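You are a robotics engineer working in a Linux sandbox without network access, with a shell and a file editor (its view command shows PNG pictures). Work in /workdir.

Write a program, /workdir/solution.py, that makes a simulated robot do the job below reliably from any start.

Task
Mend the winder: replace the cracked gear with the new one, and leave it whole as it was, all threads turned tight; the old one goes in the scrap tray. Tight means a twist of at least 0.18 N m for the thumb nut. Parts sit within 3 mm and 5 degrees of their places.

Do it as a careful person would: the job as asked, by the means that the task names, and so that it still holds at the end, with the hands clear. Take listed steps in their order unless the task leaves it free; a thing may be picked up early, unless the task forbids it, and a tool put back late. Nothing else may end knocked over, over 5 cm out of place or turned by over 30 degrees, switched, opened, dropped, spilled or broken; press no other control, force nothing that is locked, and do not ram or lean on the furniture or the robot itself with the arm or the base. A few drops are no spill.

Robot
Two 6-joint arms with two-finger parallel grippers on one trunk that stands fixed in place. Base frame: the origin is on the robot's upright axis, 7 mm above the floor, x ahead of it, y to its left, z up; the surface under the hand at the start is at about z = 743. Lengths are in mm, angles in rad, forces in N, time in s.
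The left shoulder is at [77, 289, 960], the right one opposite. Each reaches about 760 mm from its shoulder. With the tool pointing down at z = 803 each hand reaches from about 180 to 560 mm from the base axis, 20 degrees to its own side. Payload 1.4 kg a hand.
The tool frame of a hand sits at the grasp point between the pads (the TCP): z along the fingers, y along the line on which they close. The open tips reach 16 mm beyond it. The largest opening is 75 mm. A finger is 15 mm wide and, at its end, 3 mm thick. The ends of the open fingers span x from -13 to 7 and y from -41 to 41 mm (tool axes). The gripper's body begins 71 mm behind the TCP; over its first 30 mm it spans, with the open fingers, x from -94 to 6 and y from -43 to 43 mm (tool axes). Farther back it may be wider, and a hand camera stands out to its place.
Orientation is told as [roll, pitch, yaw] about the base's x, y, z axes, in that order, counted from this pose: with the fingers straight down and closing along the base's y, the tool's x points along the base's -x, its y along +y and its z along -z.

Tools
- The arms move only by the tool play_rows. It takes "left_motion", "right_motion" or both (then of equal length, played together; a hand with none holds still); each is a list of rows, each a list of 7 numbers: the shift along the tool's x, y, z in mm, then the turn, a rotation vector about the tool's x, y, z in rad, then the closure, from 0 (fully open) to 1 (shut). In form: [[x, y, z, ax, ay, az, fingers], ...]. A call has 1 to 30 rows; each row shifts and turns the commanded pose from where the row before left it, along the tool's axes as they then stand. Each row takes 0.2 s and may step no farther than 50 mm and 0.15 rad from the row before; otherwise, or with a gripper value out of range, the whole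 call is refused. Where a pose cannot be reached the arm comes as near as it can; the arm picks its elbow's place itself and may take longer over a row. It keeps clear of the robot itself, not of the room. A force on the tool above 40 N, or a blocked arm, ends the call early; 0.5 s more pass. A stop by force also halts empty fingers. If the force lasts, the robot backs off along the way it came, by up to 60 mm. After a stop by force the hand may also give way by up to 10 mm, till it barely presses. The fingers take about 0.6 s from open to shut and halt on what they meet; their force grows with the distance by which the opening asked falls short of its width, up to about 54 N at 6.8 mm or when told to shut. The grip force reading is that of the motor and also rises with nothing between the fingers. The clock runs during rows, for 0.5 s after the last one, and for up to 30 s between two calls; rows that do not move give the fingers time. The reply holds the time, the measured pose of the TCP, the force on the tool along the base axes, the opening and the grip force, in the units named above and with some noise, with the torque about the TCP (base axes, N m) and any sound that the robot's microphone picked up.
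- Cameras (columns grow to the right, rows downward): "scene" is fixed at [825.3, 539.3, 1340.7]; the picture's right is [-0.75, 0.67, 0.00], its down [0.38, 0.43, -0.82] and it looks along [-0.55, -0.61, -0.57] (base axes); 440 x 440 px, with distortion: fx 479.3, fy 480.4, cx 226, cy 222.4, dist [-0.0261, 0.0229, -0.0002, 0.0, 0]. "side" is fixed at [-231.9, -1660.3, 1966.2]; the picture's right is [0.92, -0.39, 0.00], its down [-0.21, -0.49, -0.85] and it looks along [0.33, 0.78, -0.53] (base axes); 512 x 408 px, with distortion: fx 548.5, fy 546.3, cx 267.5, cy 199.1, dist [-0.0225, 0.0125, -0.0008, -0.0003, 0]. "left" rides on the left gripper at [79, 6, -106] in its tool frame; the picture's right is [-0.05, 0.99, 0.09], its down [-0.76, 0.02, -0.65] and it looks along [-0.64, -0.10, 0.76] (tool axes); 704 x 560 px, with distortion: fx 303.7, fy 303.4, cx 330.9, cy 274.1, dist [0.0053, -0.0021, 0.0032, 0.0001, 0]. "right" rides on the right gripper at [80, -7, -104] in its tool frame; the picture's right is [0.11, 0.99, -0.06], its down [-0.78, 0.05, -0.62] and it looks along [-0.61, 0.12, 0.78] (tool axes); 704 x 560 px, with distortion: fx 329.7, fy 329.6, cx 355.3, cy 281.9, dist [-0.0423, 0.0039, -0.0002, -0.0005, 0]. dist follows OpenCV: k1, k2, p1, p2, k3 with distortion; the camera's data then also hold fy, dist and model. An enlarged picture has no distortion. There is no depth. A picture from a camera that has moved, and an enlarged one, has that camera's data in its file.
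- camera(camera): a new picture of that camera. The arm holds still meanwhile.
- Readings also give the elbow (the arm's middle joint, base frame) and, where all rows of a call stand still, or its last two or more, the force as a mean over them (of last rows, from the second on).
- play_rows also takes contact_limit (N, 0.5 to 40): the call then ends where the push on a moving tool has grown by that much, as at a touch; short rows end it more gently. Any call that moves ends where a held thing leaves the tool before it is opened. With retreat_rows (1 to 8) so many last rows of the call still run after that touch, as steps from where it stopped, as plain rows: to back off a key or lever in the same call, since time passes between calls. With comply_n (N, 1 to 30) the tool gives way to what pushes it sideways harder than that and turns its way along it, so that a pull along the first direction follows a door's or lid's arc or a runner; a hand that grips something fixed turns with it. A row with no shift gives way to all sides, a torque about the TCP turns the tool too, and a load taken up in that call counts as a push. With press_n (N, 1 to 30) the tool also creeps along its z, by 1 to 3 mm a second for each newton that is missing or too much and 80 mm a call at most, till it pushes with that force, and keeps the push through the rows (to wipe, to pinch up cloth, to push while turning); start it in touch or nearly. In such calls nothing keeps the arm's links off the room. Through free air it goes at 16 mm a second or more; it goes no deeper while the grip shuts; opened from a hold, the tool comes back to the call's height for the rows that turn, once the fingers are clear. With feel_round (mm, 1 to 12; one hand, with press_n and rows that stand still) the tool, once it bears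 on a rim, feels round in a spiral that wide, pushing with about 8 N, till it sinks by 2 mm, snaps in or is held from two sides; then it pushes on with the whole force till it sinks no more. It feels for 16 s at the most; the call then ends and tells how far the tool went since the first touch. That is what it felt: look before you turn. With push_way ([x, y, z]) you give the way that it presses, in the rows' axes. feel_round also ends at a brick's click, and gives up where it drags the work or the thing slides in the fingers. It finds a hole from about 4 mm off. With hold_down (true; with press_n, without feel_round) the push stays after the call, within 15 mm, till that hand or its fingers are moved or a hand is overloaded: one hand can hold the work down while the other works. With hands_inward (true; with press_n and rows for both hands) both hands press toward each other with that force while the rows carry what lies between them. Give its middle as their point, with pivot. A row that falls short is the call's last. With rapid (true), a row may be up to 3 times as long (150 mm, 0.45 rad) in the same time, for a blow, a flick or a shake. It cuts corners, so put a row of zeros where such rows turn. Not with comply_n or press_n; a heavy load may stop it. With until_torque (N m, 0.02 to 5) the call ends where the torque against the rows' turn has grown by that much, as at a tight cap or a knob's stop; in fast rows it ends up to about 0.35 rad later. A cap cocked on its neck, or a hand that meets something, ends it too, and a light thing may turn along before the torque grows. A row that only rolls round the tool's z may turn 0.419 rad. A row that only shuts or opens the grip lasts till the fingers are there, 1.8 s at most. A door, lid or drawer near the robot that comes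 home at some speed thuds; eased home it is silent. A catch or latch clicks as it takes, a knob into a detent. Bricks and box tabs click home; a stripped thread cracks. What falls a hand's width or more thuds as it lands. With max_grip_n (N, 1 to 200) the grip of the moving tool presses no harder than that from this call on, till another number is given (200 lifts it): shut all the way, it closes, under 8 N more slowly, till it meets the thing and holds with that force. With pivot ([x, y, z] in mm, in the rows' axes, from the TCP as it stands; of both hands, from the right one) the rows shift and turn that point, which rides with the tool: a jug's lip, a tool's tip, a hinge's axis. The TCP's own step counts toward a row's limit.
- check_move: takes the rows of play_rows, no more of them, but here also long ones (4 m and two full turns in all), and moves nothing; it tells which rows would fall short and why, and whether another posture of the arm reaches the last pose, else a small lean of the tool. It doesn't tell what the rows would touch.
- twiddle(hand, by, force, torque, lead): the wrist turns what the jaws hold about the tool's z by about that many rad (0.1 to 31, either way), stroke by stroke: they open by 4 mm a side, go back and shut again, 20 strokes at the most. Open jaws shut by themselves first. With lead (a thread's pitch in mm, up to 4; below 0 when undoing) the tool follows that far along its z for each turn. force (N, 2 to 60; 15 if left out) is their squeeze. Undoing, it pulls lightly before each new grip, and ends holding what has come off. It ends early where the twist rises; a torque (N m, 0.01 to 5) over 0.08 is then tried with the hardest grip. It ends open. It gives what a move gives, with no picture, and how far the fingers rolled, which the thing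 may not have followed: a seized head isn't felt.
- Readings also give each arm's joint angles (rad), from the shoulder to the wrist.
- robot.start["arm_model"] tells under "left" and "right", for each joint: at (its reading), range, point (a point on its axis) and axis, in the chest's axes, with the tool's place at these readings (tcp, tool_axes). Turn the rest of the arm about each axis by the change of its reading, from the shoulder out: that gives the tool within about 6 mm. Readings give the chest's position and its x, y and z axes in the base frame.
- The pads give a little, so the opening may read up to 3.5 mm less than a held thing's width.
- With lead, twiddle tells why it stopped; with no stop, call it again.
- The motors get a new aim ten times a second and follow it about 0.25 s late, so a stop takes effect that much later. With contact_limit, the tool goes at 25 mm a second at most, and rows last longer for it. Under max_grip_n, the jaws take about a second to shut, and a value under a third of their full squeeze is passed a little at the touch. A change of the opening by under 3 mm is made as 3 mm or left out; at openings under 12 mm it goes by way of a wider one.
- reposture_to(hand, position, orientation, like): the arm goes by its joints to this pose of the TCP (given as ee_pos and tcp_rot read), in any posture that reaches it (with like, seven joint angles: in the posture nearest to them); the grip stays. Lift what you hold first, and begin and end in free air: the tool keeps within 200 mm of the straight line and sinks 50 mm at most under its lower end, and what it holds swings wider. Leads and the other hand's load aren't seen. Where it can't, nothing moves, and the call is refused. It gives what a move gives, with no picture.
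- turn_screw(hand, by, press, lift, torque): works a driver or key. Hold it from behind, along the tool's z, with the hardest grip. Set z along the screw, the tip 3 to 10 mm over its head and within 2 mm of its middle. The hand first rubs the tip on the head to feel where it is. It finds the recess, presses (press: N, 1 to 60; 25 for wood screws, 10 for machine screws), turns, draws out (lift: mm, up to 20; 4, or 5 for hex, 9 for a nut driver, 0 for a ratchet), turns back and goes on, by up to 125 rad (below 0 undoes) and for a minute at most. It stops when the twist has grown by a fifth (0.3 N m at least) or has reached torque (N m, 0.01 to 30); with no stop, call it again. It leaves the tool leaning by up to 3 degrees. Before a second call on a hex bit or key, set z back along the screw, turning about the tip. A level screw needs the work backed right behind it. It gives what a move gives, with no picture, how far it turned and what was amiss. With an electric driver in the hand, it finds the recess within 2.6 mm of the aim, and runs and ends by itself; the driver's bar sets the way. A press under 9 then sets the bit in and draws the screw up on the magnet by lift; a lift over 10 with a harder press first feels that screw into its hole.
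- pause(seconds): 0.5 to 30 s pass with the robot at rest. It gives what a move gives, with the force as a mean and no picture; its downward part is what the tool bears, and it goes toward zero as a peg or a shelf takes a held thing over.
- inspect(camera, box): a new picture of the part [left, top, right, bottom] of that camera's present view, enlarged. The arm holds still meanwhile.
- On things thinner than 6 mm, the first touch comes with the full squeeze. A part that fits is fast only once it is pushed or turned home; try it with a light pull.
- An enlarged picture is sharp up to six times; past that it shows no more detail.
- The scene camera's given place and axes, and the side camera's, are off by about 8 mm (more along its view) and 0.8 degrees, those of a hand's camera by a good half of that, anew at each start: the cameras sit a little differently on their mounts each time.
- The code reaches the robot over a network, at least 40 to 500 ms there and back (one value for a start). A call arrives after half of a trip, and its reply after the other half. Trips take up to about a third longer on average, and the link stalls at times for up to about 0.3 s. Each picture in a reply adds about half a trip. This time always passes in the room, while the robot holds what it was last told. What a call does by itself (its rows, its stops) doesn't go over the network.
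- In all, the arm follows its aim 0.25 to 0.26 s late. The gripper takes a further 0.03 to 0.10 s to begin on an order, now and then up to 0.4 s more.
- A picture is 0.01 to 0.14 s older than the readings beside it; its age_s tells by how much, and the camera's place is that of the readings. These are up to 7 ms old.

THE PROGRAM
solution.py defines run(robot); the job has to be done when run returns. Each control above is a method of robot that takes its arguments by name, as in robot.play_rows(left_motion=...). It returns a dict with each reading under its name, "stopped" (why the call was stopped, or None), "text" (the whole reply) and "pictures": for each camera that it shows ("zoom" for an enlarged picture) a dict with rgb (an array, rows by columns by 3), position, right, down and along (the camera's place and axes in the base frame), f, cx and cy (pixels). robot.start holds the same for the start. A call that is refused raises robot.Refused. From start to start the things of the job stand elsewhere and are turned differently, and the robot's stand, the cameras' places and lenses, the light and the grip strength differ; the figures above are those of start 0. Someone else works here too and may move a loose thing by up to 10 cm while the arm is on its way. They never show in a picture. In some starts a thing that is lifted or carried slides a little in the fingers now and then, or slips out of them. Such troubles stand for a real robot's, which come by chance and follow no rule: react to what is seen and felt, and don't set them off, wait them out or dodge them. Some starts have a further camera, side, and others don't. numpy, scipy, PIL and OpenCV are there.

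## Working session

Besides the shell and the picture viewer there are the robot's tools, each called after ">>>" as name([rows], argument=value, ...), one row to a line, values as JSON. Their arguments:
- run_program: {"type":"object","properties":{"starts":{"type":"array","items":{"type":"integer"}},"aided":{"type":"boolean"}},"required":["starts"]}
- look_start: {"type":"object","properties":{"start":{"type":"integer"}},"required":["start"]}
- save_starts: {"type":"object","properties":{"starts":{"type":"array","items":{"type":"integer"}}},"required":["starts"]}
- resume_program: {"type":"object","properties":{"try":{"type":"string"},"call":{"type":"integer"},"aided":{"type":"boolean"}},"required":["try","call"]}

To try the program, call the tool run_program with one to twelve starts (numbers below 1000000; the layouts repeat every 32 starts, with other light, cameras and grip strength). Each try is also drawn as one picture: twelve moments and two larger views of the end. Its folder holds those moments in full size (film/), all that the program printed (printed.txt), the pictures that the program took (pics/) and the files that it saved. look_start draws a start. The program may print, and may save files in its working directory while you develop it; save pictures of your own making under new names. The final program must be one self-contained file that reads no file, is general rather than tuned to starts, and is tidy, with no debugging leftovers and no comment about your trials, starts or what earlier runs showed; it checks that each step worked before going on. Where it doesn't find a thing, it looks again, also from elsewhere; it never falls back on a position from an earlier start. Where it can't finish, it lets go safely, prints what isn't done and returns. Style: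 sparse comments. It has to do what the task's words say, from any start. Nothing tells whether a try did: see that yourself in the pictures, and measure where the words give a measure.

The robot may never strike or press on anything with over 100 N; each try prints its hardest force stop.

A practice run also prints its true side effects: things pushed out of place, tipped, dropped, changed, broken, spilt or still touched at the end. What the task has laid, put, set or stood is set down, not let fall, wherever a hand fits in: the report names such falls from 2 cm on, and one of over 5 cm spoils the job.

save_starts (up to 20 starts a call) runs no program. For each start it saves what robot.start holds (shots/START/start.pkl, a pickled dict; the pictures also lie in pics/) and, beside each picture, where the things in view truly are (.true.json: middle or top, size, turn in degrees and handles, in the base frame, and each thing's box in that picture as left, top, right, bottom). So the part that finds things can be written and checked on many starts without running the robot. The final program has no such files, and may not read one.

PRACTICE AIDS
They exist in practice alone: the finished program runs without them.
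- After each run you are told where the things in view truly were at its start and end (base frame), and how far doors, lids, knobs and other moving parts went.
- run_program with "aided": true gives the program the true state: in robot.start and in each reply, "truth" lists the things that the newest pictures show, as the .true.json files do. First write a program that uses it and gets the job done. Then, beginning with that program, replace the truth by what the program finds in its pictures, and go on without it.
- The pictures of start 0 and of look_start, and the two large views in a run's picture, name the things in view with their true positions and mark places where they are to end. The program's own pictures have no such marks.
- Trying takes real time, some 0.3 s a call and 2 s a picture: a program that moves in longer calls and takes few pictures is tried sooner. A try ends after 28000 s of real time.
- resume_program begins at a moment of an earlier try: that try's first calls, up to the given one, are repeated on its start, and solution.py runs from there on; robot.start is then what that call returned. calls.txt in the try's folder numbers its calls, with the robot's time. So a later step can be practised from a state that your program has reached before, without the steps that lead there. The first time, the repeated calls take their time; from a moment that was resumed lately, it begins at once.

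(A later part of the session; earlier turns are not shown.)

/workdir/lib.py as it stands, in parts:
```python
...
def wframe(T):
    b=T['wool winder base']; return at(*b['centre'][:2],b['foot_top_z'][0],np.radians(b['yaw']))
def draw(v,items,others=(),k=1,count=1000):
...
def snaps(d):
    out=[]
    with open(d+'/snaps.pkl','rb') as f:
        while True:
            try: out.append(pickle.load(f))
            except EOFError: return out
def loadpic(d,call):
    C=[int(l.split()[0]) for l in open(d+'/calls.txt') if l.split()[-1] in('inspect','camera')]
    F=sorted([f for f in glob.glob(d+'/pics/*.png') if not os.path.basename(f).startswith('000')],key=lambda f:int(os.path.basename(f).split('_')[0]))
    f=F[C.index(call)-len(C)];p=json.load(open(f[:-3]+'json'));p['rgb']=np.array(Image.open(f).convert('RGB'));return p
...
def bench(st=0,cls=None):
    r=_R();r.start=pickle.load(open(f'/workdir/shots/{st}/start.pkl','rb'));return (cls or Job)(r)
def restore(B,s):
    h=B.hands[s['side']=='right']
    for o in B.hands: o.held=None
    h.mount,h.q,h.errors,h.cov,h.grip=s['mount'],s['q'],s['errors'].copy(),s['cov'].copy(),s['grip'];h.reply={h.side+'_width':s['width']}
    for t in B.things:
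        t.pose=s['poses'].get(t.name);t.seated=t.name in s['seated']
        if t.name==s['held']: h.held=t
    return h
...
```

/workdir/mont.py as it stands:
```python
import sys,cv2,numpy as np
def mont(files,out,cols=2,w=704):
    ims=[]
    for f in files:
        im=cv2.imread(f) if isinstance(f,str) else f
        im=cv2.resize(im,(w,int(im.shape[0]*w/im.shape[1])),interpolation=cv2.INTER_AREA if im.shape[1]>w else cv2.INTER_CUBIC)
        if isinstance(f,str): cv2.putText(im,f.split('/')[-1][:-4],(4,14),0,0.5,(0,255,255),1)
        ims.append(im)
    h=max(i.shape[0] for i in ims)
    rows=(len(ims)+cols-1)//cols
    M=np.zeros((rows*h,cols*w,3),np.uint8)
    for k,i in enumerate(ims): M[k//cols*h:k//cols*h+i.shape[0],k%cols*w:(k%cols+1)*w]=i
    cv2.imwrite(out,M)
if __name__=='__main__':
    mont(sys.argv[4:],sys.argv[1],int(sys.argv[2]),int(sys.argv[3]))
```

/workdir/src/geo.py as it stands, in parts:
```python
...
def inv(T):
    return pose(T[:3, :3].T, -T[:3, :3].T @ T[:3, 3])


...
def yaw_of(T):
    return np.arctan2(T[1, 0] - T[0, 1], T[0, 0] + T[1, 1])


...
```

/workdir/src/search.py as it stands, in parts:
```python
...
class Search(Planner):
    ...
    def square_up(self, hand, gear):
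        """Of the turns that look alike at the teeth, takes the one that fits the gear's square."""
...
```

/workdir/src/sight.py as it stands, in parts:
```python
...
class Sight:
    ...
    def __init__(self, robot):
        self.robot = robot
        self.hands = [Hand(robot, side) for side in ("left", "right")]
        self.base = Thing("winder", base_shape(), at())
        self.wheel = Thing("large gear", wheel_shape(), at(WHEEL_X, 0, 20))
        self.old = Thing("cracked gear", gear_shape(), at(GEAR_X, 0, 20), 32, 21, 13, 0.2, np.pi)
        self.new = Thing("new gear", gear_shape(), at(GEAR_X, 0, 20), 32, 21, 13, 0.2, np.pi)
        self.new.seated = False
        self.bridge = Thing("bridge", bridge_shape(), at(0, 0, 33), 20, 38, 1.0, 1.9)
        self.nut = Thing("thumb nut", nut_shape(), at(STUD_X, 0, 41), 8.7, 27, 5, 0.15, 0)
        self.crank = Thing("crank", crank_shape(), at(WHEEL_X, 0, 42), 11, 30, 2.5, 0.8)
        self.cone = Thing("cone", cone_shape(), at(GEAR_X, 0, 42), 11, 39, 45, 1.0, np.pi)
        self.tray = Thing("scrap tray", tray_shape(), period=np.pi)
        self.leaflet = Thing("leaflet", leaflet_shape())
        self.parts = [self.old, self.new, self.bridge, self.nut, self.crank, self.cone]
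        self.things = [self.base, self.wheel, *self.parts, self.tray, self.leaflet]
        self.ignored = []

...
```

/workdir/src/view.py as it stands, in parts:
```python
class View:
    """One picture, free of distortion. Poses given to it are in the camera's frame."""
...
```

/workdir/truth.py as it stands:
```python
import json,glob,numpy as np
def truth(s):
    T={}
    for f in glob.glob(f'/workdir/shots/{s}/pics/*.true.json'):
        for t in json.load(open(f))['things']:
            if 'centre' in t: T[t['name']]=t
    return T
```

```bash
cd /workdir; cat src/view.py; sed -n 1,77p src/mesh.py
```

```text
class View:
    """One picture, free of distortion. Poses given to it are in the camera's frame."""

    def __init__(self, pic):
        rgb = np.ascontiguousarray(pic["rgb"], dtype=np.uint8)
        self.f, self.c = float(pic["f"]), np.array([pic["cx"], pic["cy"]], float)
        if pic.get("dist") is not None:
            K = np.array([[self.f, 0, self.c[0]], [0, pic["fy"], self.c[1]], [0, 0, 1]])
            plain = K.copy()
            plain[1, 1] = self.f
            maps = cv2.initUndistortRectifyMap(K, np.array(pic["dist"], float), None, plain, rgb.shape[1::-1], cv2.CV_32F)
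            rgb = cv2.remap(rgb, *maps, cv2.INTER_LINEAR, borderMode=cv2.BORDER_REPLICATE)
        self.rgb = rgb
        self.size = np.array(rgb.shape[1::-1])
        self.smooth = cv2.GaussianBlur(rgb.astype(np.float32), (0, 0), 0.9)
        axes = np.array([pic["right"], pic["down"], pic["along"]], float).T
        self.pose = pose(rot(rotvec(axes)), pic["position"])
        self.maps, self.free = {}, np.ones(rgb.shape[:2], np.float32)

    def warmth(self):
        """The same view with wood bright and all that is grey or white dark, whatever the shading."""
        twin, (red, _, blue) = copy(self), np.moveaxis(self.smooth, 2, 0)
        twin.smooth, twin.maps = np.dstack([80 + 300 * (red - blue) / (red + blue + 20)] * 3), {}
        return twin

    def project(self, P):
        return self.f * P[..., :2] / np.maximum(P[..., 2:], 1.0) + self.c

    def colours(self, uv):
        uv = np.asarray(uv, np.float32)
        return cv2.remap(self.smooth, uv[..., 0], uv[..., 1], cv2.INTER_LINEAR, borderMode=cv2.BORDER_REPLICATE)

    def blank(self, items):
        """Leaves what these shapes cover out of all searches."""
        free = np.ones_like(self.free)
        for P in [apply(T, solid.edges[:, 0]) for shape, T in items for solid in shape if len(solid.faces)]:
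            if P[:, 2].min() > 10:
                cv2.fillConvexPoly(free, cv2.convexHull(self.project(P).astype(np.int32)), 0)
        self.maps, self.free = {}, self.free * cv2.erode(free, np.ones((9, 9)))

    def outline(self, shape, T, others=(), count=500, border=3):
        """Points on the visible edges of a shape: place, direction, outward side and contrast's sign."""
        eye = inv(T)[:3, 3]
        drawn = [s for s in shape if s.drawn]
        E = np.concatenate([s.edges for s in drawn])
        facing = np.einsum("ijk,ik->ij", E[:, 2:], eye - E[:, 0]) > 0
        rim = facing[:, 0] != facing[:, 1]
        tone = np.concatenate([np.full(len(s.edges), s.tone) for s in drawn]) * rim
        sharp = np.concatenate([s.sharp for s in drawn])
        ends = apply(T, E[:, :2])
        index = np.flatnonzero((rim | sharp & facing.any(1)) & (ends[..., 2].min(1) > 15))
        if not len(index):
            return np.zeros((0, 12))
        uv = self.project(ends[index])
        length = np.minimum(np.linalg.norm(uv[:, 1] - uv[:, 0], axis=1), 4000)
        total = np.cumsum(length)
        s = np.arange(1.0, total[-1], max(2.0, total[-1] / (12 * count)))
        k = np.searchsorted(total, s)
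        part, k = 1 - (total[k] - s) / length[k], index[k]
        P = E[k, 0] + part[:, None] * (E[k, 1] - E[k, 0])
        rows = np.c_[P, unit(E[k, 1] - E[k, 0]), unit(E[k, 2] + E[k, 3]), tone[k], k, part]
        uv = self.project(apply(T, P))
        rows = rows[np.all((uv > border) & (uv < self.size - 1 - border), 1)]
        rows = rows[np.unique(np.linspace(0, len(rows) - 1, min(len(rows), 2 * count)).astype(int))]
        for solids, S in [*others, (shape, T)]:
            D = inv(S) @ T
            origin, Q = apply(D, eye), apply(D, rows[:, :3])
            seen = np.ones(len(rows), bool)
            for solid in solids:
                seen[seen] = ~solid.hides(origin, Q[seen])
            rows = rows[seen]
        return rows

    def normals(self, rows, T):
        P = apply(T, rows[:, :3])
        uv = self.project(P)
        t = unit(self.project(P + 0.1 * rows[:, 3:6] @ T[:3, :3].T) - uv)
        n = np.c_[-t[:, 1], t[:, 0]]
        out = self.project(P + 0.1 * rows[:, 6:9] @ T[:3, :3].T) - uv
        return uv, n * np.where(np.sum(n * out, 1) < 0, -1, 1)[:, None]

    def crossings(self, uv, n, tone, reach):
        """The strongest picture edges along each normal: offsets in pixels and weights."""
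        s = np.arange(-reach - 2, reach + 3)
        t = np.c_[n[:, 1], -n[:, 0]]
        lines = [self.colours((uv + d * t)[:, None] + s[None, :, None] * n[:, None]) for d in (-2, 0, 2)]
        line = sum(lines) / 3
        slope = (line[:, 2:] - line[:, :-2]) / 2
        g = np.linalg.norm(slope, axis=2)
        askew = np.linalg.norm(lines[2] - lines[0], axis=2)[:, 2:-2] / 4
        a, b, c = g[:, :-2], g[:, 1:-1], g[:, 2:]
        peak = (b >= a) & (b > c) & (b > 1.8 * askew)
        offset = s[2:-2] + 0.5 * (a - c) / np.minimum(a - 2 * b + c, -1e-6) * peak
        faint = 1.5 + 0.02 * line[:, 2:-2].mean(2)
        weight = peak * b ** 2 / (b ** 2 + faint ** 2) * (b > 0.5 * faint)
        weight *= np.where(tone[:, None] * slope[:, 1:-1].sum(2) > 0, 0.2, 1)
        best = np.argsort(-weight, 1)[:, :5]
        return np.take_along_axis(offset, best, 1), np.take_along_axis(weight, best, 1)

    def edge_maps(self, scale):
        """Nearness to picture edges, for twelve directions, at a coarser scale."""
        if scale not in self.maps:
            small = cv2.resize(self.smooth, None, fx=1 / scale, fy=1 / scale, interpolation=cv2.INTER_AREA)
            gx, gy = cv2.Scharr(small, -1, 1, 0) / 32, cv2.Scharr(small, -1, 0, 1) / 32
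            xx, yy, xy = (gx * gx).sum(2), (gy * gy).sum(2), (gx * gy).sum(2)
            angle, g = 0.5 * np.arctan2(2 * xy, xx - yy), np.hypot(xx - yy, 2 * xy)
            strength = g / (g + (2.5 + 0.03 * small.mean(2)) ** 2 + 0.5 * cv2.dilate(g, np.ones((3, 3))))
            strength *= cv2.resize(self.free, g.shape[::-1])
            maps = []
            for k in range(12):
                m = cv2.GaussianBlur(1.5 * strength * np.cos(angle - k * np.pi / 12) ** 12, (0, 0), 0.8)
                maps.append((m - 0.7 * cv2.blur(m, (11, 11))).astype(np.float32))
            self.maps[scale] = np.array(maps)
        return self.maps[scale]

    def slide(self, items, reach, hiders=(), scale=3, count=120):
        """Best match of shapes shifted together by up to reach pixels: its score and the shift in space."""
        found = []
        for shape, T in items:
            rows = self.outline(shape, T, [*hiders, *[o for o in items if o[0] is not shape]], count, -reach // 2)
            found.append(np.column_stack([*self.normals(rows, T), apply(T, rows[:, :3])]))
        found = np.concatenate(found)
        if len(found) < 12:
            return 0.0, np.eye(4)
        maps = self.edge_maps(scale)
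        bins = np.round(np.arctan2(found[:, 3], found[:, 2]) * 12 / np.pi).astype(int) % 12
        r = int(np.ceil(reach / scale))
        votes = np.zeros((2 * r + 1, 2 * r + 1), np.float32)
        for k, (u, v) in zip(bins, np.round((found[:, :2] + 0.5) / scale - 0.5).astype(int) - r):
            patch = maps[k, max(v, 0):max(v + 2 * r + 1, 0), max(u, 0):max(u + 2 * r + 1, 0)]
            votes[max(-v, 0):, max(-u, 0):][:patch.shape[0], :patch.shape[1]] += patch
        votes *= 1 - 0.15 * np.add.outer(*[np.linspace(-1, 1, 2 * r + 1) ** 2] * 2)
        v, u = np.unravel_index(votes.argmax(), votes.shape)
        a = found[:, 4:].mean(0)
        b = np.r_[(self.project(a) + scale * np.array([u - r, v - r]) - self.c) / self.f, 1]
        return float(votes.max() / (len(found) + 20)), pose(p=b * a[2] - a)


class Guess:
    """A shape's pose in the camera's frame, to be refined. Slack is its spread about the prior."""

    def __init__(self, shape, T, slack, prior=None, about=(0, 0, 0)):
        self.shape, self.pose, self.slack = shape, T, np.array(slack, float)
        self.prior = T if prior is None else prior
        self.about = pose(p=about)
        self.score, self.count, self.sides = 0.0, 0, np.zeros((2, 8))

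    def rate(self, hits, uv, normal):
        outward = normal * np.sign(np.sum(normal * (uv - uv.mean(0)), 1, keepdims=True))
        facing = np.maximum(outward @ circle(1, n=8).T, 0) ** 2
        self.score, self.sides = float(hits.mean()), np.array([hits @ facing, facing.sum(0)])

    def weakest(self, unseen):
        """The score of the side that fits worst; a side out of sight counts as given."""
        return float(np.min((self.sides[0] + 3 * unseen * self.score) / (self.sides[1] + 3)))

    def offset(self):
        return gap(self.pose @ self.about, self.prior @ self.about)


def refine(view, guesses, axes, hiders=(), sway=(1e-5,) * 6, pivot=np.zeros(3), reaches=(12, 6, 3), count=200):
    """Fits the guesses to the picture's edges. Slacks count along the given axes; sway is the slack of
    them all together, about the pivot. Returns how they moved together, and how surely."""
    n = 6 * len(guesses)
    turn = np.kron(np.eye(2), axes)
    stiff = block_diag(*[turn @ np.diag(1 / np.square(s)) @ turn.T for s in [*[g.slack for g in guesses], sway]])
    scene = np.eye(4)
    for reach in reaches:
        found = []
        for i, g in enumerate(guesses):
            rows = view.outline(g.shape, g.pose, [*hiders, *[(o.shape, o.pose) for o in guesses if o is not g]], count)
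            g.score, g.count, g.sides = 0.0, len(rows), np.zeros((2, 8))
            if len(rows) > 3:
                uv, normal = view.normals(rows, g.pose)
                found.append((i, g, rows, uv, normal, *view.crossings(uv, normal, rows[:, 9], reach)))
        for width in np.geomspace(reach / 2, reach / 4, 5):
            H = stiff.copy()
            b = -stiff @ np.concatenate([g.offset() for g in guesses] + [gap(scene @ pose(p=pivot), pose(p=pivot))])
            for i, g, rows, uv, normal, offset, weight in found:
                Q = apply(g.pose, rows[:, :3])
                r = offset - np.sum((view.project(Q) - uv) * normal, 1)[:, None]
                w = weight ** 2 * np.exp(-0.5 * (r / width) ** 2)
                w /= (w.sum(1, keepdims=True) + 0.2) * (3 * width) ** 2
                d = view.f / Q[:, 2:] * np.c_[normal, -np.sum(normal * Q[:, :2], 1) / Q[:, 2]]
                J = np.c_[d, np.cross(Q - (g.pose @ g.about)[:3, 3], d), d, np.cross(Q - pivot, d)]
                k = np.r_[6 * i:6 * i + 6, n:n + 6]
                H[np.ix_(k, k)] += J.T @ (J * w.sum(1)[:, None])
                b[k] += J.T @ (w * r).sum(1)
                g.rate((weight * np.exp(-0.5 * (r / 1.3) ** 2)).max(1), uv, normal)
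            step = np.linalg.solve(H, b)
            shift = nudge(np.eye(4), step[n:], pivot)
            scene = shift @ scene
            for g, own in zip(guesses, step[:n].reshape(-1, 6)):
                g.pose, g.prior = shift @ nudge(g.pose, own, (g.pose @ g.about)[:3, 3]), shift @ g.prior
    return scene, np.sqrt(np.diag(turn.T @ np.linalg.inv(H)[n:, n:] @ turn))


def unit(v):
    return v / np.maximum(np.linalg.norm(v, axis=-1, keepdims=True), 1e-9)


class Solid:
    """A stack of level outlines, kept as edges (ends and both face normals) and triangles."""

    def __init__(self, *levels, tone=0, drawn=True, creased=True):
        R = np.array([np.c_[o, np.full(len(o), float(z))] for o, z in levels])
        nxt = np.roll(R, -1, 1)
        up = np.tile([0.0, 0, 1], (1, R.shape[1], 1))
        side = unit(np.cross(nxt[1:] - R[:-1], R[1:] - nxt[:-1]))
        N = np.concatenate([-up if len(R) > 1 else up, side, up])
        level = np.stack([R, nxt, N[:-1], N[1:]], 2)
        rising = np.stack([R[:-1], R[1:], np.roll(side, 1, 1), side], 2)
        self.edges = np.concatenate([level, rising]).reshape(-1, 4, 3)
        self.sharp = (np.sum(self.edges[:, 2] * self.edges[:, 3], 1) < 0.8) & creased | (len(R) == 1)
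        mid = np.broadcast_to(R.mean(1, keepdims=True), R.shape)
        faces = [(R[:-1], nxt[:-1], nxt[1:]), (R[:-1], nxt[1:], R[1:])]
        if len(R) > 1:
            faces += [(mid[:1], nxt[:1], R[:1]), (mid[-1:], R[-1:], nxt[-1:])]
        self.faces = np.concatenate([np.stack(f, 2) for f in faces]).reshape(-1, 3, 3)
        self.low, self.high = R.min((0, 1)), R.max((0, 1))
        self.tone, self.drawn = tone, drawn

    def hides(self, eye, P):
        rays = P - eye
        with np.errstate(divide="ignore", invalid="ignore"):
            t0, t1 = (self.low - eye) / rays, (self.high - eye) / rays
        near = np.minimum(t0, t1).max(1) < np.minimum(np.maximum(t0, t1).min(1), 1)
        if not near.any() or not len(self.faces):
            return np.zeros(len(P), bool)
        F = self.faces - eye
        normals = np.cross(F, np.roll(F, -1, 1))
        volume = np.sum(normals[:, 0] * F[:, 2], 1)
        front = volume < -1e-6
        k = (normals[front] / volume[front, None, None]) @ rays[near].T
        near[near] = ((k.min(1) >= 0) & (k.sum(1) > 1.001)).any(0)
        return near


def circle(r, x=0.0, y=0.0, n=40):
    a = np.arange(n) * 2 * np.pi / n
    return np.c_[x + r * np.cos(a), y + r * np.sin(a)]


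def rect(x0, x1, y0, y1):
    return np.array([[x0, y0], [x1, y0], [x1, y1], [x0, y1]], float)


def square(h):
    return rect(-h, h, -h, h)


def rounded(hx, hy, r, n=5):
    a = np.linspace(0, np.pi / 2, n)
    corners = [(1, 1), (-1, 1), (-1, -1), (1, -1)]
    return np.concatenate([np.c_[sx * (hx - r) + r * np.cos(a + k * np.pi / 2),
                                 sy * (hy - r) + r * np.sin(a + k * np.pi / 2)]
                           for k, (sx, sy) in enumerate(corners)])


def toothed(count, flank, phase=0.0):
    """Gear outline from one flank, given as (radius, half width) from root to tip."""
    r, half = np.array(flank, float).T
    a = (np.r_[-half / r, (half / r)[::-1]] + (np.arange(count)[:, None] + phase) * 2 * np.pi / count).ravel()
    return np.tile(np.r_[r, r[::-1]], count)[:, None] * np.c_[np.cos(a), np.sin(a)]


def lathe(*profile, x=0.0, y=0.0, **kind):
    return Solid(*[(circle(r, x, y), z) for r, z in profile], **kind)


def prism(outline, z0, z1, **kind):
    return Solid((outline, z0), (outline, z1), **kind)
```

```bash
cd /workdir; cat > exp/t_sq.py <<'E'
from lib import *
import lib
for d in sorted(glob.glob('runs/017_*')+glob.glob('runs/019_*')):
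    st=int(d.split('start')[1]);S=[s for s in snaps(d) if s['tag']=='new gear']
    H=[s for s in S if s['held']]
    if not H: continue
    B=bench(st)
    for s in [S[S.index(H[0])-1] if False else [x for x in S if x['call']<H[0]['call']][-1],H[0],H[1] if len(H)>1 else H[0],S[-1]]:
        h=restore(B,s);v=View(loadpic(d,s['call']));h.picture=lambda *a:v
        lib.log=lambda *a:print(d[5:],s['call'],s['held'],a[1],'true',s['truth']['new gear']['yaw']-s['truth']['wool winder base']['yaw'],'was',round(np.degrees(yaw_of(inv(B.base.pose)@B.new.pose))))
        B.square_up(h,B.new)
E
./py exp/t_sq.py
```

```text
017_start0 222 None [0.32 0.23 0.26 0.79 0.27 0.24 0.34] true -28.0 was 152
017_start0 225 new gear [0.31 0.24 0.23 0.74 0.24 0.23 0.32] true -28.0 was 153
017_start0 227 new gear [0.33 0.22 0.24 0.76 0.26 0.2  0.43] true 0.0 was -180
017_start0 241 None [0.4  0.22 0.28 0.78 0.28 0.2  0.36] true 0.0 was -180
017_start14 226 None [0.34 0.23 0.25 0.74 0.25 0.22 0.34] true 33.0 was 33
017_start14 229 new gear [0.34 0.27 0.3  0.7  0.27 0.24 0.31] true 33.0 was 33
017_start14 232 new gear [0.38 0.22 0.23 0.71 0.2  0.16 0.36] true -1.0 was -2
017_start14 248 None [0.33 0.17 0.26 0.58 0.22 0.23 0.34] true -1.0 was -2
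017_start3 216 None [0.43 0.25 0.27 0.68 0.3  0.26 0.44] true -22.0 was 158
017_start3 219 new gear [0.45 0.26 0.28 0.65 0.34 0.24 0.47] true -22.0 was 158
017_start3 221 new gear [0.4  0.23 0.28 0.49 0.31 0.23 0.38] true 0.0 was -180
017_start3 233 None [0.38 0.19 0.22 0.66 0.24 0.19 0.38] true 0.0 was 180
017_start7 218 None [0.27 0.18 0.21 0.67 0.19 0.18 0.29] true -55.0 was 125
017_start7 221 new gear [0.33 0.27 0.3  0.68 0.27 0.26 0.35] true -55.0 was 125
017_start7 223 new gear [0.39 0.31 0.37 0.75 0.33 0.32 0.44] true 0.0 was -180
017_start7 235 None [0.4  0.25 0.24 0.72 0.24 0.26 0.37] true 1.0 was -179
019_start1 216 None [0.36 0.23 0.26 0.76 0.26 0.24 0.32] true -15.0 was -15
019_start1 219 new gear [0.31 0.26 0.31 0.77 0.27 0.22 0.36] true -15.0 was -15
019_start1 221 new gear [0.4  0.31 0.29 0.79 0.31 0.27 0.45] true 0.0 was 0
019_start1 237 None [0.37 0.21 0.24 0.69 0.25 0.2  0.33] true 0.0 was 0
019_start10 225 None [0.32 0.21 0.28 0.69 0.25 0.23 0.38] true -1.0 was -2
019_start10 228 new gear [0.33 0.23 0.22 0.66 0.25 0.16 0.32] true -2.0 was -2
019_start10 230 new gear [0.33 0.22 0.27 0.61 0.26 0.22 0.38] true 0.0 was 0
019_start10 244 None [0.33 0.21 0.26 0.62 0.22 0.19 0.36] true 0.0 was 0
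019_start11 207 None [0.24 0.23 0.69 0.31 0.24 0.41 0.41] true -10.0 was 15
019_start11 210 new gear [0.24 0.29 0.75 0.29 0.28 0.44 0.44] true -10.0 was 16
019_start11 212 new gear [0.3  0.33 0.63 0.35 0.23 0.37 0.46] true -26.0 was 0
019_start11 226 None [0.2  0.23 0.66 0.24 0.21 0.37 0.39] true -26.0 was 0
019_start13 221 None [0.3  0.23 0.24 0.7  0.23 0.2  0.34] true 12.0 was 12
019_start13 224 new gear [0.35 0.23 0.18 0.67 0.23 0.19 0.3 ] true 12.0 was 12
019_start13 226 new gear [0.41 0.19 0.29 0.68 0.22 0.23 0.41] true 0.0 was -1
019_start13 240 None [0.31 0.2  0.27 0.67 0.23 0.21 0.4 ] true 0.0 was 0
019_start15 227 None [0.33 0.24 0.23 0.65 0.23 0.22 0.3 ] true -22.0 was 158
019_start15 230 new gear [0.3  0.24 0.26 0.69 0.2  0.24 0.37] true -21.0 was 158
019_start15 232 new gear [0.42 0.25 0.32 0.65 0.22 0.27 0.41] true 0.0 was 180
019_start15 250 None [0.36 0.21 0.25 0.68 0.24 0.18 0.34] true -1.0 was 179
019_start2 211 None [0.38 0.27 0.26 0.77 0.27 0.24 0.34] true 10.0 was 11
019_start2 214 new gear [0.41 0.36 0.28 0.75 0.31 0.29 0.42] true 10.0 was 11
019_start2 216 new gear [0.36 0.31 0.28 0.73 0.26 0.27 0.47] true 2.0 was 2
019_start2 232 None [0.4  0.24 0.27 0.76 0.27 0.23 0.36] true 2.0 was 2
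019_start6 234 None [0.33 0.25 0.29 0.67 0.27 0.26 0.37] true 7.0 was 6
019_start6 237 new gear [0.39 0.31 0.33 0.74 0.3  0.27 0.4 ] true 7.0 was 7
019_start6 240 new gear [0.46 0.32 0.34 0.77 0.32 0.31 0.43] true 1.0 was 0
019_start6 254 None [0.37 0.21 0.27 0.71 0.26 0.23 0.37] true 0.0 was 0
019_start8 212 None [0.36 0.24 0.25 0.74 0.25 0.22 0.33] true 29.0 was 30
019_start8 215 new gear [0.4  0.3  0.3  0.75 0.31 0.32 0.43] true 29.0 was 30
019_start8 217 new gear [0.45 0.32 0.33 0.77 0.33 0.33 0.48] true 0.0 was 1
019_start8 235 None [0.38 0.21 0.24 0.72 0.28 0.18 0.37] true 0.0 was 1
019_start9 229 None [0.34 0.22 0.24 0.71 0.22 0.22 0.3 ] true 42.0 was 42
019_start9 232 new gear [0.35 0.32 0.28 0.76 0.31 0.3  0.36] true 42.0 was 42
019_start9 234 new gear [0.43 0.28 0.31 0.79 0.33 0.29 0.38] true 7.0 was 6
019_start9 259 None [0.36 0.21 0.23 0.65 0.2  0.22 0.37] true 6.0 was 6
```

```bash
cd /workdir; cat > exp/t_moved.py <<'E'
from lib import *
for d in sorted(sum([glob.glob(f'runs/{int(a):03d}_*') for a in sys.argv[1:]],[])):
    S=snaps(d);last={}
    for s in S:
        for k,t in s['truth'].items():
            nm={'gear bridge':'bridge','winding cone':'cone'}.get(k,k)
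            if k in last and t['call']!=last[k]['call']:
                dd=np.array(t['centre'])-last[k]['centre']
                held=any(x['held']==nm for x in S if last[k]['call']<=x['call']<=t['call'])
                if np.linalg.norm(dd)>8 and not held: print(d[5:],k,dd,'yaw',t['yaw']-last[k]['yaw'],'calls',last[k]['call'],t['call'],'doing',s['tag'],s['held'])
            last[k]=t
E
./py exp/t_moved.py 17 19 | grep -v 019_start15
```

```text
Traceback (most recent call last):
  File "/workdir/exp/t_moved.py", line 10, in <module>
    if np.linalg.norm(dd)>8 and not held: print(d[5:],k,dd,'yaw',t['yaw']-last[k]['yaw'],'calls',last[k]['call'],t['call'],'doing',s['tag'],s['held'])
                                                                 ~^^^^^^^
KeyError: 'yaw'
```

```bash
cd /workdir; sed -i "s/t\['yaw'\]-last\[k\]\['yaw'\]/t.get('yaw',0)-last[k].get('yaw',0)/; s/if k in last and/if 'yaw' in t and k in last and/" exp/t_moved.py; ./py exp/t_moved.py 17 19 | grep -v 019_start15
```

```text
017_start0 bobbin [  84. -129.   54.] yaw 0.0 calls 30 62 doing crank None
017_start0 bobbin [-84. 129. -54.] yaw 0.0 calls 62 64 doing crank None
017_start0 bobbin [41.  7.  0.] yaw 0.0 calls 69 71 doing crank crank
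017_start0 empty bobbin [  9. -47.   0.] yaw 0.0 calls 60 71 doing crank crank
017_start0 bobbin [  43. -136.   54.] yaw 0.0 calls 77 79 doing thumb nut None
017_start0 bobbin [-84. 129. -54.] yaw 0.0 calls 165 167 doing thumb nut thumb nut
017_start0 bobbin [  84. -129.   54.] yaw 0.0 calls 173 175 doing bridge None
017_start0 bobbin [-84. 129. -54.] yaw 0.0 calls 180 182 doing bridge bridge
017_start0 empty bobbin [-9. 47.  0.] yaw 0.0 calls 173 182 doing bridge bridge
017_start0 bobbin [31. 55.  0.] yaw 0.0 calls 188 197 doing scrap tray cracked gear
017_start0 new gear [ 11. -65.   0.] yaw 1.0 calls 205 208 doing new gear None
017_start0 empty bobbin [  9. -47.   0.] yaw 0.0 calls 205 206 doing new gear None
017_start0 bobbin [-31. -55.   0.] yaw 0.0 calls 205 244 doing bridge None
017_start0 empty bobbin [-9. 47.  0.] yaw 0.0 calls 206 244 doing bridge None
017_start0 bobbin [  84. -129.   54.] yaw 0.0 calls 251 253 doing bridge bridge
017_start0 bobbin [-84. 129. -54.] yaw 0.0 calls 269 271 doing thumb nut None
017_start0 empty bobbin [  9. -47.   0.] yaw 0.0 calls 251 271 doing thumb nut None
017_start0 bobbin [  84. -129.   54.] yaw 0.0 calls 280 282 doing thumb nut thumb nut
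017_start0 bobbin [-43. 136. -54.] yaw 0.0 calls 353 356 doing crank None
017_start0 bobbin [-41.  -7.   0.] yaw 0.0 calls 361 363 doing crank crank
017_start0 bobbin [  84. -129.   54.] yaw 0.0 calls 373 377 doing crank None
017_start0 empty bobbin [-9. 47.  0.] yaw 0.0 calls 361 378 doing cone None
017_start12 empty bobbin [-33.  34.   0.] yaw 0.0 calls 11 20 doing winder None
017_start12 bobbin [-37.  99.   0.] yaw 0.0 calls 20 41 doing winder None
017_start12 empty bobbin [ 33. -34.   0.] yaw 0.0 calls 20 41 doing winder None
017_start12 bobbin [ 37. -99.   0.] yaw 0.0 calls 59 66 doing winder None
017_start12 empty bobbin [-33.  34.   0.] yaw 0.0 calls 59 66 doing winder None
017_start12 bobbin [-37.  99.   0.] yaw 0.0 calls 66 77 doing winder None
017_start12 empty bobbin [ 33. -34.   0.] yaw 0.0 calls 66 77 doing winder None
017_start14 empty bobbin [ 35. -33.   0.] yaw 0.0 calls 77 79 doing thumb nut None
017_start14 gear bridge [-49. -76.   0.] yaw 2.0 calls 248 250 doing bridge None
017_start14 empty bobbin [-35.  33.   0.] yaw 0.0 calls 221 285 doing thumb nut None
017_start14 empty bobbin [ 35. -33.   0.] yaw 0.0 calls 285 287 doing thumb nut None
017_start14 empty bobbin [-35.  33.   0.] yaw 0.0 calls 294 296 doing thumb nut thumb nut
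017_start14 empty bobbin [ 35. -33.   0.] yaw 0.0 calls 296 298 doing thumb nut thumb nut
017_start14 empty bobbin [-35.  33.   0.] yaw 0.0 calls 381 384 doing crank None
017_start14 empty bobbin [ 35. -33.   0.] yaw 0.0 calls 388 391 doing crank crank
017_start3 empty bobbin [ 10. -47.   0.] yaw 0.0 calls 27 55 doing crank None
017_start3 bobbin [42.  7.  0.] yaw 0.0 calls 45 55 doing crank None
017_start3 empty bobbin [-10.  47.   0.] yaw 0.0 calls 55 57 doing crank None
017_start3 empty bobbin [ 10. -47.   0.] yaw 0.0 calls 59 62 doing crank crank
017_start3 empty bobbin [-10.  47.   0.] yaw 0.0 calls 62 64 doing crank crank
017_start3 bobbin [-42.  -7.   0.] yaw 0.0 calls 62 64 doing crank crank
017_start3 empty bobbin [ 10. -47.   0.] yaw 0.0 calls 166 168 doing thumb nut thumb nut
017_start3 bobbin [42.  7.  0.] yaw 0.0 calls 174 177 doing bridge None
017_start3 empty bobbin [-10.  47.   0.] yaw 0.0 calls 177 179 doing bridge None
017_start3 empty bobbin [ 10. -47.   0.] yaw 0.0 calls 179 182 doing bridge bridge
017_start3 bobbin [-42.  -7.   0.] yaw 0.0 calls 182 194 doing cracked gear None
017_start3 bobbin [42.  7.  0.] yaw 0.0 calls 194 196 doing cracked gear None
017_start3 bobbin [-42.  -7.   0.] yaw 0.0 calls 196 199 doing cracked gear cracked gear
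017_start5 empty bobbin [ 3. 48.  0.] yaw 0.0 calls 33 55 doing winder None
017_start5 empty bobbin [ -3. -48.   0.] yaw 0.0 calls 62 89 doing crank None
017_start5 empty bobbin [ 3. 48.  0.] yaw 0.0 calls 90 94 doing crank crank
017_start5 bobbin [42. -5.  0.] yaw 0.0 calls 100 102 doing thumb nut None
017_start5 empty bobbin [ -3. -48.   0.] yaw 0.0 calls 100 102 doing thumb nut None
017_start5 bobbin [-42.   5.   0.] yaw 0.0 calls 205 207 doing thumb nut thumb nut
017_start5 empty bobbin [ 3. 48.  0.] yaw 0.0 calls 205 207 doing thumb nut thumb nut
017_start5 bobbin [  47. -147.   54.] yaw 0.0 calls 213 216 doing bridge None
017_start5 bobbin [-47. 147. -54.] yaw 0.0 calls 216 218 doing bridge None
017_start5 bobbin [  47. -147.   54.] yaw 0.0 calls 218 222 doing bridge bridge
017_start7 tailor chalk [ 69. -28.   0.] yaw -57.0 calls 36 43 doing cone None
017_start7 tailor chalk [-69.  28.   0.] yaw 57.0 calls 64 67 doing crank crank
017_start7 bobbin [137. -72.  54.] yaw 0.0 calls 28 81 doing thumb nut None
017_start7 tailor chalk [ 69. -28.   0.] yaw -57.0 calls 75 78 doing thumb nut None
017_start7 tailor chalk [-69.  28.   0.] yaw 57.0 calls 214 217 doing new gear None
017_start7 tailor chalk [ 69. -28.   0.] yaw -57.0 calls 221 223 doing new gear new gear
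017_start7 tailor chalk [-69.  28.   0.] yaw 57.0 calls 277 351 doing crank None
017_start7 tailor chalk [ 69. -28.   0.] yaw -57.0 calls 366 370 doing crank None
019_start1 bobbin [35. 23.  0.] yaw 0.0 calls 20 37 doing winder None
019_start1 bobbin [-35. -23.   0.] yaw 0.0 calls 37 73 doing crank crank
019_start10 bobbin [ 9. 63.  0.] yaw 0.0 calls 11 20 doing winder None
019_start10 bobbin [-28.  40.   0.] yaw 0.0 calls 20 40 doing winder None
019_start10 bobbin [ 55. -81.   0.] yaw 0.0 calls 42 84 doing thumb nut None
019_start10 empty bobbin [ 27. -40.   0.] yaw 0.0 calls 80 84 doing thumb nut None
019_start10 bobbin [-55.  81.   0.] yaw 0.0 calls 174 177 doing thumb nut thumb nut
019_start10 empty bobbin [-27.  40.   0.] yaw 0.0 calls 174 177 doing thumb nut thumb nut
019_start10 bobbin [  19. -103.    0.] yaw 0.0 calls 184 209 doing scrap tray cracked gear
019_start10 tailor chalk [-103.   61.    0.] yaw -135.0 calls 207 221 doing new gear None
019_start10 tailor chalk [103. -61.   0.] yaw 135.0 calls 221 223 doing new gear None
019_start10 tailor chalk [-103.   61.    0.] yaw -135.0 calls 225 228 doing new gear new gear
019_start10 tailor chalk [103. -61.   0.] yaw 135.0 calls 228 230 doing new gear new gear
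019_start10 bobbin [-19. 103.   0.] yaw 0.0 calls 219 271 doing thumb nut None
019_start10 bobbin [ 147. -190.   54.] yaw 0.0 calls 276 279 doing thumb nut thumb nut
019_start10 empty bobbin [ 27. -40.   0.] yaw 0.0 calls 276 279 doing thumb nut thumb nut
019_start10 bobbin [-92. 109. -54.] yaw 0.0 calls 279 281 doing thumb nut thumb nut
019_start10 bobbin [  92. -109.   54.] yaw 0.0 calls 289 295 doing thumb nut None
019_start10 bobbin [-92. 109. -54.] yaw 0.0 calls 295 297 doing thumb nut None
019_start11 empty bobbin [-9. 47.  0.] yaw 0.0 calls 65 67 doing crank crank
019_start11 empty bobbin [  9. -47.   0.] yaw 0.0 calls 157 159 doing thumb nut thumb nut
019_start11 gear bridge [-37.  75.   0.] yaw 0.0 calls 226 228 doing bridge None
019_start12 empty bobbin [-33.  34.   0.] yaw 0.0 calls 11 20 doing winder None
019_start12 empty bobbin [ 33. -34.   0.] yaw 0.0 calls 20 37 doing winder None
019_start12 bobbin [-37.  99.   0.] yaw 0.0 calls 37 42 doing winder None
019_start12 bobbin [ 68. -70.   0.] yaw 0.0 calls 79 83 doing thumb nut None
019_start12 empty bobbin [-33.  34.   0.] yaw 0.0 calls 79 83 doing thumb nut None
019_start12 bobbin [-31. -29.   0.] yaw 0.0 calls 171 173 doing thumb nut thumb nut
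019_start12 bobbin [-37.  99.   0.] yaw 0.0 calls 179 183 doing bridge None
019_start12 empty bobbin [ 33. -34.   0.] yaw 0.0 calls 179 183 doing bridge None
019_start12 bobbin [ 37. -99.   0.] yaw 0.0 calls 198 200 doing cracked gear None
019_start13 empty bobbin [ 25. -41.   0.] yaw 0.0 calls 20 38 doing winder None
019_start13 bobbin [-16. 104.   0.] yaw 0.0 calls 20 38 doing winder None
019_start13 empty bobbin [-25.  41.   0.] yaw 0.0 calls 52 54 doing cone cone
019_start13 empty bobbin [ 25. -41.   0.] yaw 0.0 calls 60 62 doing crank None
019_start13 bobbin [ 52. -83.   0.] yaw 0.0 calls 75 80 doing thumb nut None
019_start13 empty bobbin [-25.  41.   0.] yaw 0.0 calls 170 172 doing thumb nut thumb nut
019_start13 bobbin [-26.  42.   0.] yaw 0.0 calls 170 172 doing thumb nut thumb nut
019_start13 empty bobbin [ 25. -41.   0.] yaw 0.0 calls 178 182 doing bridge None
019_start13 bobbin [-26.  41.   0.] yaw 0.0 calls 178 182 doing bridge None
019_start13 empty bobbin [-25.  41.   0.] yaw 0.0 calls 205 207 doing scrap tray cracked gear
019_start13 bobbin [  16. -104.    0.] yaw 0.0 calls 205 207 doing scrap tray cracked gear
019_start13 bobbin [-16. 104.   0.] yaw 0.0 calls 215 217 doing new gear None
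019_start13 empty bobbin [ 25. -41.   0.] yaw 0.0 calls 224 226 doing new gear new gear
019_start13 empty bobbin [-25.  41.   0.] yaw 0.0 calls 264 267 doing thumb nut None
019_start13 bobbin [ 26. -41.   0.] yaw 0.0 calls 264 267 doing thumb nut None
019_start13 empty bobbin [ 25. -41.   0.] yaw 0.0 calls 276 279 doing thumb nut thumb nut
019_start13 bobbin [ 26. -42.   0.] yaw 0.0 calls 276 279 doing thumb nut thumb nut
019_start2 bobbin [42. 48.  0.] yaw 0.0 calls 20 32 doing winder None
019_start2 empty bobbin [ 0. 48.  0.] yaw 0.0 calls 20 32 doing winder None
019_start2 bobbin [  17. -190.   54.] yaw 0.0 calls 32 48 doing cone None
019_start2 bobbin [-59. 142. -54.] yaw 0.0 calls 53 64 doing crank None
019_start2 bobbin [  59. -142.   54.] yaw 0.0 calls 64 66 doing crank None
019_start2 empty bobbin [  0. -48.   0.] yaw 0.0 calls 32 66 doing crank None
019_start2 bobbin [-59. 142. -54.] yaw 0.0 calls 68 71 doing crank crank
019_start2 empty bobbin [ 0. 48.  0.] yaw 0.0 calls 71 73 doing crank crank
019_start2 bobbin [42. -1.  0.] yaw 0.0 calls 79 81 doing thumb nut None
019_start2 empty bobbin [  0. -48.   0.] yaw 0.0 calls 79 81 doing thumb nut None
019_start2 bobbin [  17. -141.   54.] yaw 0.0 calls 81 83 doing thumb nut None
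019_start2 bobbin [-17. 141. -54.] yaw 0.0 calls 88 90 doing thumb nut None
019_start2 bobbin [  17. -141.   54.] yaw 0.0 calls 90 95 doing thumb nut None
019_start2 bobbin [-17. 141. -54.] yaw 0.0 calls 121 123 doing thumb nut None
019_start2 bobbin [  17. -141.   54.] yaw 0.0 calls 123 128 doing thumb nut None
019_start2 bobbin [-17. 141. -54.] yaw 0.0 calls 147 154 doing thumb nut None
019_start2 bobbin [-42.   1.   0.] yaw 0.0 calls 161 163 doing thumb nut thumb nut
019_start2 empty bobbin [ 0. 48.  0.] yaw 0.0 calls 161 163 doing thumb nut thumb nut
019_start2 empty bobbin [  0. -48.   0.] yaw 0.0 calls 169 174 doing bridge None
019_start2 bobbin [  59. -142.   54.] yaw 0.0 calls 177 188 doing cracked gear None
019_start2 bobbin [-59. 142. -54.] yaw 0.0 calls 195 197 doing scrap tray cracked gear
019_start2 empty bobbin [ 0. 48.  0.] yaw 0.0 calls 175 197 doing scrap tray cracked gear
019_start2 bobbin [42. 48.  0.] yaw 0.0 calls 200 202 doing cracked gear cracked gear
019_start2 bobbin [  17. -190.   54.] yaw 0.0 calls 206 216 doing new gear new gear
019_start2 bobbin [-59. 142. -54.] yaw 0.0 calls 222 224 doing new gear new gear
019_start2 bobbin [  59. -142.   54.] yaw 0.0 calls 228 232 doing new gear None
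019_start2 bobbin [-59. 142. -54.] yaw 0.0 calls 232 241 doing bridge bridge
019_start2 empty bobbin [  0. -48.   0.] yaw 0.0 calls 206 241 doing bridge bridge
019_start2 bobbin [42. -1.  0.] yaw 0.0 calls 247 249 doing bridge bridge
019_start2 bobbin [-42.   1.   0.] yaw 0.0 calls 249 253 doing bridge None
019_start2 empty bobbin [ 0. 48.  0.] yaw 0.0 calls 253 256 doing thumb nut None
019_start2 bobbin [42. -1.  0.] yaw 0.0 calls 265 267 doing thumb nut thumb nut
019_start2 empty bobbin [  0. -48.   0.] yaw 0.0 calls 265 267 doing thumb nut thumb nut
019_start2 bobbin [  17. -141.   54.] yaw 0.0 calls 273 275 doing thumb nut thumb nut
019_start2 bobbin [-17. 141. -54.] yaw 0.0 calls 275 281 doing thumb nut None
019_start2 bobbin [  17. -141.   54.] yaw 0.0 calls 281 283 doing thumb nut None
019_start2 bobbin [-17. 141. -54.] yaw 0.0 calls 298 303 doing thumb nut None
019_start2 bobbin [  17. -141.   54.] yaw 0.0 calls 303 305 doing thumb nut None
019_start2 bobbin [-17. 141. -54.] yaw 0.0 calls 305 310 doing thumb nut None
019_start2 bobbin [  17. -141.   54.] yaw 0.0 calls 310 312 doing thumb nut None
019_start2 bobbin [-17. 141. -54.] yaw 0.0 calls 317 322 doing thumb nut None
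019_start2 bobbin [  17. -141.   54.] yaw 0.0 calls 322 324 doing thumb nut None
019_start2 bobbin [-17. 141. -54.] yaw 0.0 calls 329 334 doing thumb nut None
019_start2 bobbin [  17. -141.   54.] yaw 0.0 calls 334 336 doing thumb nut None
019_start2 bobbin [-17. 141. -54.] yaw 0.0 calls 341 347 doing thumb nut None
019_start2 bobbin [  17. -141.   54.] yaw 0.0 calls 347 349 doing thumb nut None
019_start2 bobbin [-17. 141. -54.] yaw 0.0 calls 384 390 doing thumb nut None
019_start2 bobbin [  17. -141.   54.] yaw 0.0 calls 390 425 doing thumb nut None
019_start2 bobbin [-17. 141. -54.] yaw 0.0 calls 539 545 doing thumb nut None
019_start2 bobbin [  17. -141.   54.] yaw 0.0 calls 545 551 doing thumb nut None
019_start2 bobbin [-17. 141. -54.] yaw 0.0 calls 551 553 doing thumb nut None
019_start2 bobbin [  17. -141.   54.] yaw 0.0 calls 553 555 doing thumb nut None
019_start2 bobbin [-17. 141. -54.] yaw 0.0 calls 569 575 doing thumb nut None
019_start2 bobbin [  17. -141.   54.] yaw 0.0 calls 575 577 doing thumb nut None
019_start4 empty bobbin [ 34. -35.   0.] yaw 0.0 calls 11 20 doing winder None
019_start4 bobbin [-37.  99.   0.] yaw 0.0 calls 20 38 doing winder None
019_start4 empty bobbin [-34.  35.   0.] yaw 0.0 calls 57 59 doing cone cone
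019_start4 empty bobbin [ 34. -35.   0.] yaw 0.0 calls 65 68 doing crank None
019_start4 empty bobbin [-34.  35.   0.] yaw 0.0 calls 83 87 doing thumb nut None
019_start4 bobbin [ 37. -99.   0.] yaw 0.0 calls 78 87 doing thumb nut None
019_start4 empty bobbin [ 34. -35.   0.] yaw 0.0 calls 87 89 doing thumb nut None
019_start4 empty bobbin [-34.  35.   0.] yaw 0.0 calls 110 112 doing thumb nut None
019_start4 empty bobbin [ 34. -35.   0.] yaw 0.0 calls 112 117 doing thumb nut None
019_start4 empty bobbin [-34.  35.   0.] yaw 0.0 calls 152 154 doing thumb nut None
019_start4 empty bobbin [ 34. -35.   0.] yaw 0.0 calls 154 159 doing thumb nut None
019_start4 empty bobbin [-34.  35.   0.] yaw 0.0 calls 170 175 doing thumb nut thumb nut
019_start4 empty bobbin [ 34. -35.   0.] yaw 0.0 calls 175 177 doing thumb nut thumb nut
019_start4 empty bobbin [-34.  35.   0.] yaw 0.0 calls 210 212 doing scrap tray cracked gear
019_start5 empty bobbin [ 3. 48.  0.] yaw 0.0 calls 31 75 doing crank crank
019_start5 bobbin [42. -5.  0.] yaw 0.0 calls 81 83 doing thumb nut None
019_start5 empty bobbin [ -3. -48.   0.] yaw 0.0 calls 81 83 doing thumb nut None
019_start5 thumb nut [-32.  13. -25.] yaw 93.0 calls 188 201 doing thumb nut None
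019_start5 bobbin [   5. -142.   54.] yaw 0.0 calls 202 204 doing winder None
019_start5 bobbin [-47. 147. -54.] yaw 0.0 calls 205 214 doing winder None
019_start5 empty bobbin [ 3. 48.  0.] yaw 0.0 calls 221 232 doing winder None
019_start5 bobbin [  47. -147.   54.] yaw 0.0 calls 252 267 doing winder None
019_start5 empty bobbin [ -3. -48.   0.] yaw 0.0 calls 232 267 doing winder None
019_start5 bobbin [-47. 147. -54.] yaw 0.0 calls 268 277 doing winder None
019_start6 bobbin [-44.  96.   0.] yaw 0.0 calls 21 41 doing winder None
019_start6 empty bobbin [ 36. -32.   0.] yaw 0.0 calls 21 41 doing winder None
019_start6 empty bobbin [-36.  32.   0.] yaw 0.0 calls 73 75 doing crank crank
019_start6 empty bobbin [ 36. -32.   0.] yaw 0.0 calls 77 81 doing crank None
019_start6 bobbin [ 189. -148.   54.] yaw 0.0 calls 66 85 doing thumb nut None
019_start6 bobbin [-116.   83.  -54.] yaw 0.0 calls 85 87 doing thumb nut None
019_start6 bobbin [-73.  65.   0.] yaw 0.0 calls 183 185 doing thumb nut thumb nut
019_start6 bobbin [ 36. -33.   0.] yaw 0.0 calls 187 191 doing thumb nut None
019_start6 empty bobbin [-36.  32.   0.] yaw 0.0 calls 187 191 doing thumb nut None
019_start6 bobbin [ 37. -32.   0.] yaw 0.0 calls 191 193 doing bridge None
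019_start6 empty bobbin [ 36. -32.   0.] yaw 0.0 calls 191 193 doing bridge None
019_start6 bobbin [-29. -31.   0.] yaw 0.0 calls 200 202 doing bridge bridge
019_start6 empty bobbin [-36.  32.   0.] yaw 0.0 calls 200 202 doing bridge bridge
019_start6 bobbin [-8. 63.  0.] yaw 0.0 calls 218 220 doing scrap tray cracked gear
019_start6 bobbin [-36.  33.   0.] yaw 0.0 calls 228 229 doing new gear None
019_start6 empty bobbin [ 36. -32.   0.] yaw 0.0 calls 237 240 doing new gear new gear
019_start6 bobbin [ 44. -96.   0.] yaw 0.0 calls 229 257 doing bridge None
019_start6 empty bobbin [-36.  32.   0.] yaw 0.0 calls 254 257 doing bridge None
019_start6 bobbin [29. 31.  0.] yaw 0.0 calls 266 268 doing bridge bridge
019_start6 empty bobbin [ 36. -32.   0.] yaw 0.0 calls 266 268 doing bridge bridge
019_start6 bobbin [-73.  65.   0.] yaw 0.0 calls 294 296 doing thumb nut None
019_start6 bobbin [ 189. -148.   54.] yaw 0.0 calls 305 307 doing thumb nut thumb nut
019_start6 bobbin [-116.   83.  -54.] yaw 0.0 calls 307 309 doing thumb nut thumb nut
019_start8 bobbin [42.  0.  0.] yaw 0.0 calls 45 58 doing crank None
019_start8 empty bobbin [-1. 48.  0.] yaw 0.0 calls 65 67 doing crank crank
019_start8 bobbin [-42.   0.   0.] yaw 0.0 calls 65 67 doing crank crank
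019_start8 bobbin [42.  0.  0.] yaw 0.0 calls 73 75 doing thumb nut None
019_start8 empty bobbin [  1. -48.   0.] yaw 0.0 calls 165 167 doing thumb nut thumb nut
019_start8 bobbin [-42.   0.   0.] yaw 0.0 calls 165 167 doing thumb nut thumb nut
019_start8 bobbin [42.  0.  0.] yaw 0.0 calls 173 175 doing bridge None
019_start8 bobbin [-1. 97.  0.] yaw 0.0 calls 180 182 doing bridge bridge
019_start8 bobbin [-41. -97.   0.] yaw 0.0 calls 188 190 doing cracked gear None
019_start8 bobbin [41. 97.  0.] yaw 0.0 calls 235 238 doing bridge None
019_start8 bobbin [  1. -97.   0.] yaw 0.0 calls 249 251 doing bridge bridge
019_start8 bobbin [-42.   0.   0.] yaw 0.0 calls 272 274 doing thumb nut None
019_start8 empty bobbin [-1. 48.  0.] yaw 0.0 calls 283 285 doing thumb nut thumb nut
019_start8 bobbin [42.  0.  0.] yaw 0.0 calls 283 285 doing thumb nut thumb nut
019_start8 bobbin [-42.   0.   0.] yaw 0.0 calls 483 489 doing thumb nut None
019_start8 bobbin [42.  0.  0.] yaw 0.0 calls 489 491 doing thumb nut None
019_start9 bobbin [  55. -144.   54.] yaw 0.0 calls 24 40 doing cone None
019_start9 bobbin [-55. 144. -54.] yaw 0.0 calls 40 42 doing cone None
019_start9 bobbin [  55. -144.   54.] yaw 0.0 calls 44 47 doing cone cone
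019_start9 bobbin [-13. 142. -54.] yaw 0.0 calls 58 60 doing crank None
019_start9 bobbin [-42.   2.   0.] yaw 0.0 calls 67 69 doing crank crank
019_start9 empty bobbin [ 1. 48.  0.] yaw 0.0 calls 67 69 doing crank crank
019_start9 empty bobbin [ -1. -48.   0.] yaw 0.0 calls 169 171 doing thumb nut thumb nut
019_start9 bobbin [  55. -144.   54.] yaw 0.0 calls 177 180 doing bridge None
019_start9 bobbin [-55. 144. -54.] yaw 0.0 calls 191 202 doing cracked gear None
019_start9 bobbin [43. 47.  0.] yaw 0.0 calls 209 211 doing scrap tray cracked gear
019_start9 empty bobbin [ 1. 48.  0.] yaw 0.0 calls 191 211 doing scrap tray cracked gear
019_start9 bobbin [-43. -47.   0.] yaw 0.0 calls 219 234 doing new gear new gear
019_start9 bobbin [  55. -144.   54.] yaw 0.0 calls 259 270 doing bridge bridge
019_start9 empty bobbin [ -1. -48.   0.] yaw 0.0 calls 219 270 doing bridge bridge
019_start9 bobbin [-55. 144. -54.] yaw 0.0 calls 290 293 doing thumb nut None
019_start9 empty bobbin [ 1. 48.  0.] yaw 0.0 calls 298 300 doing thumb nut thumb nut
```

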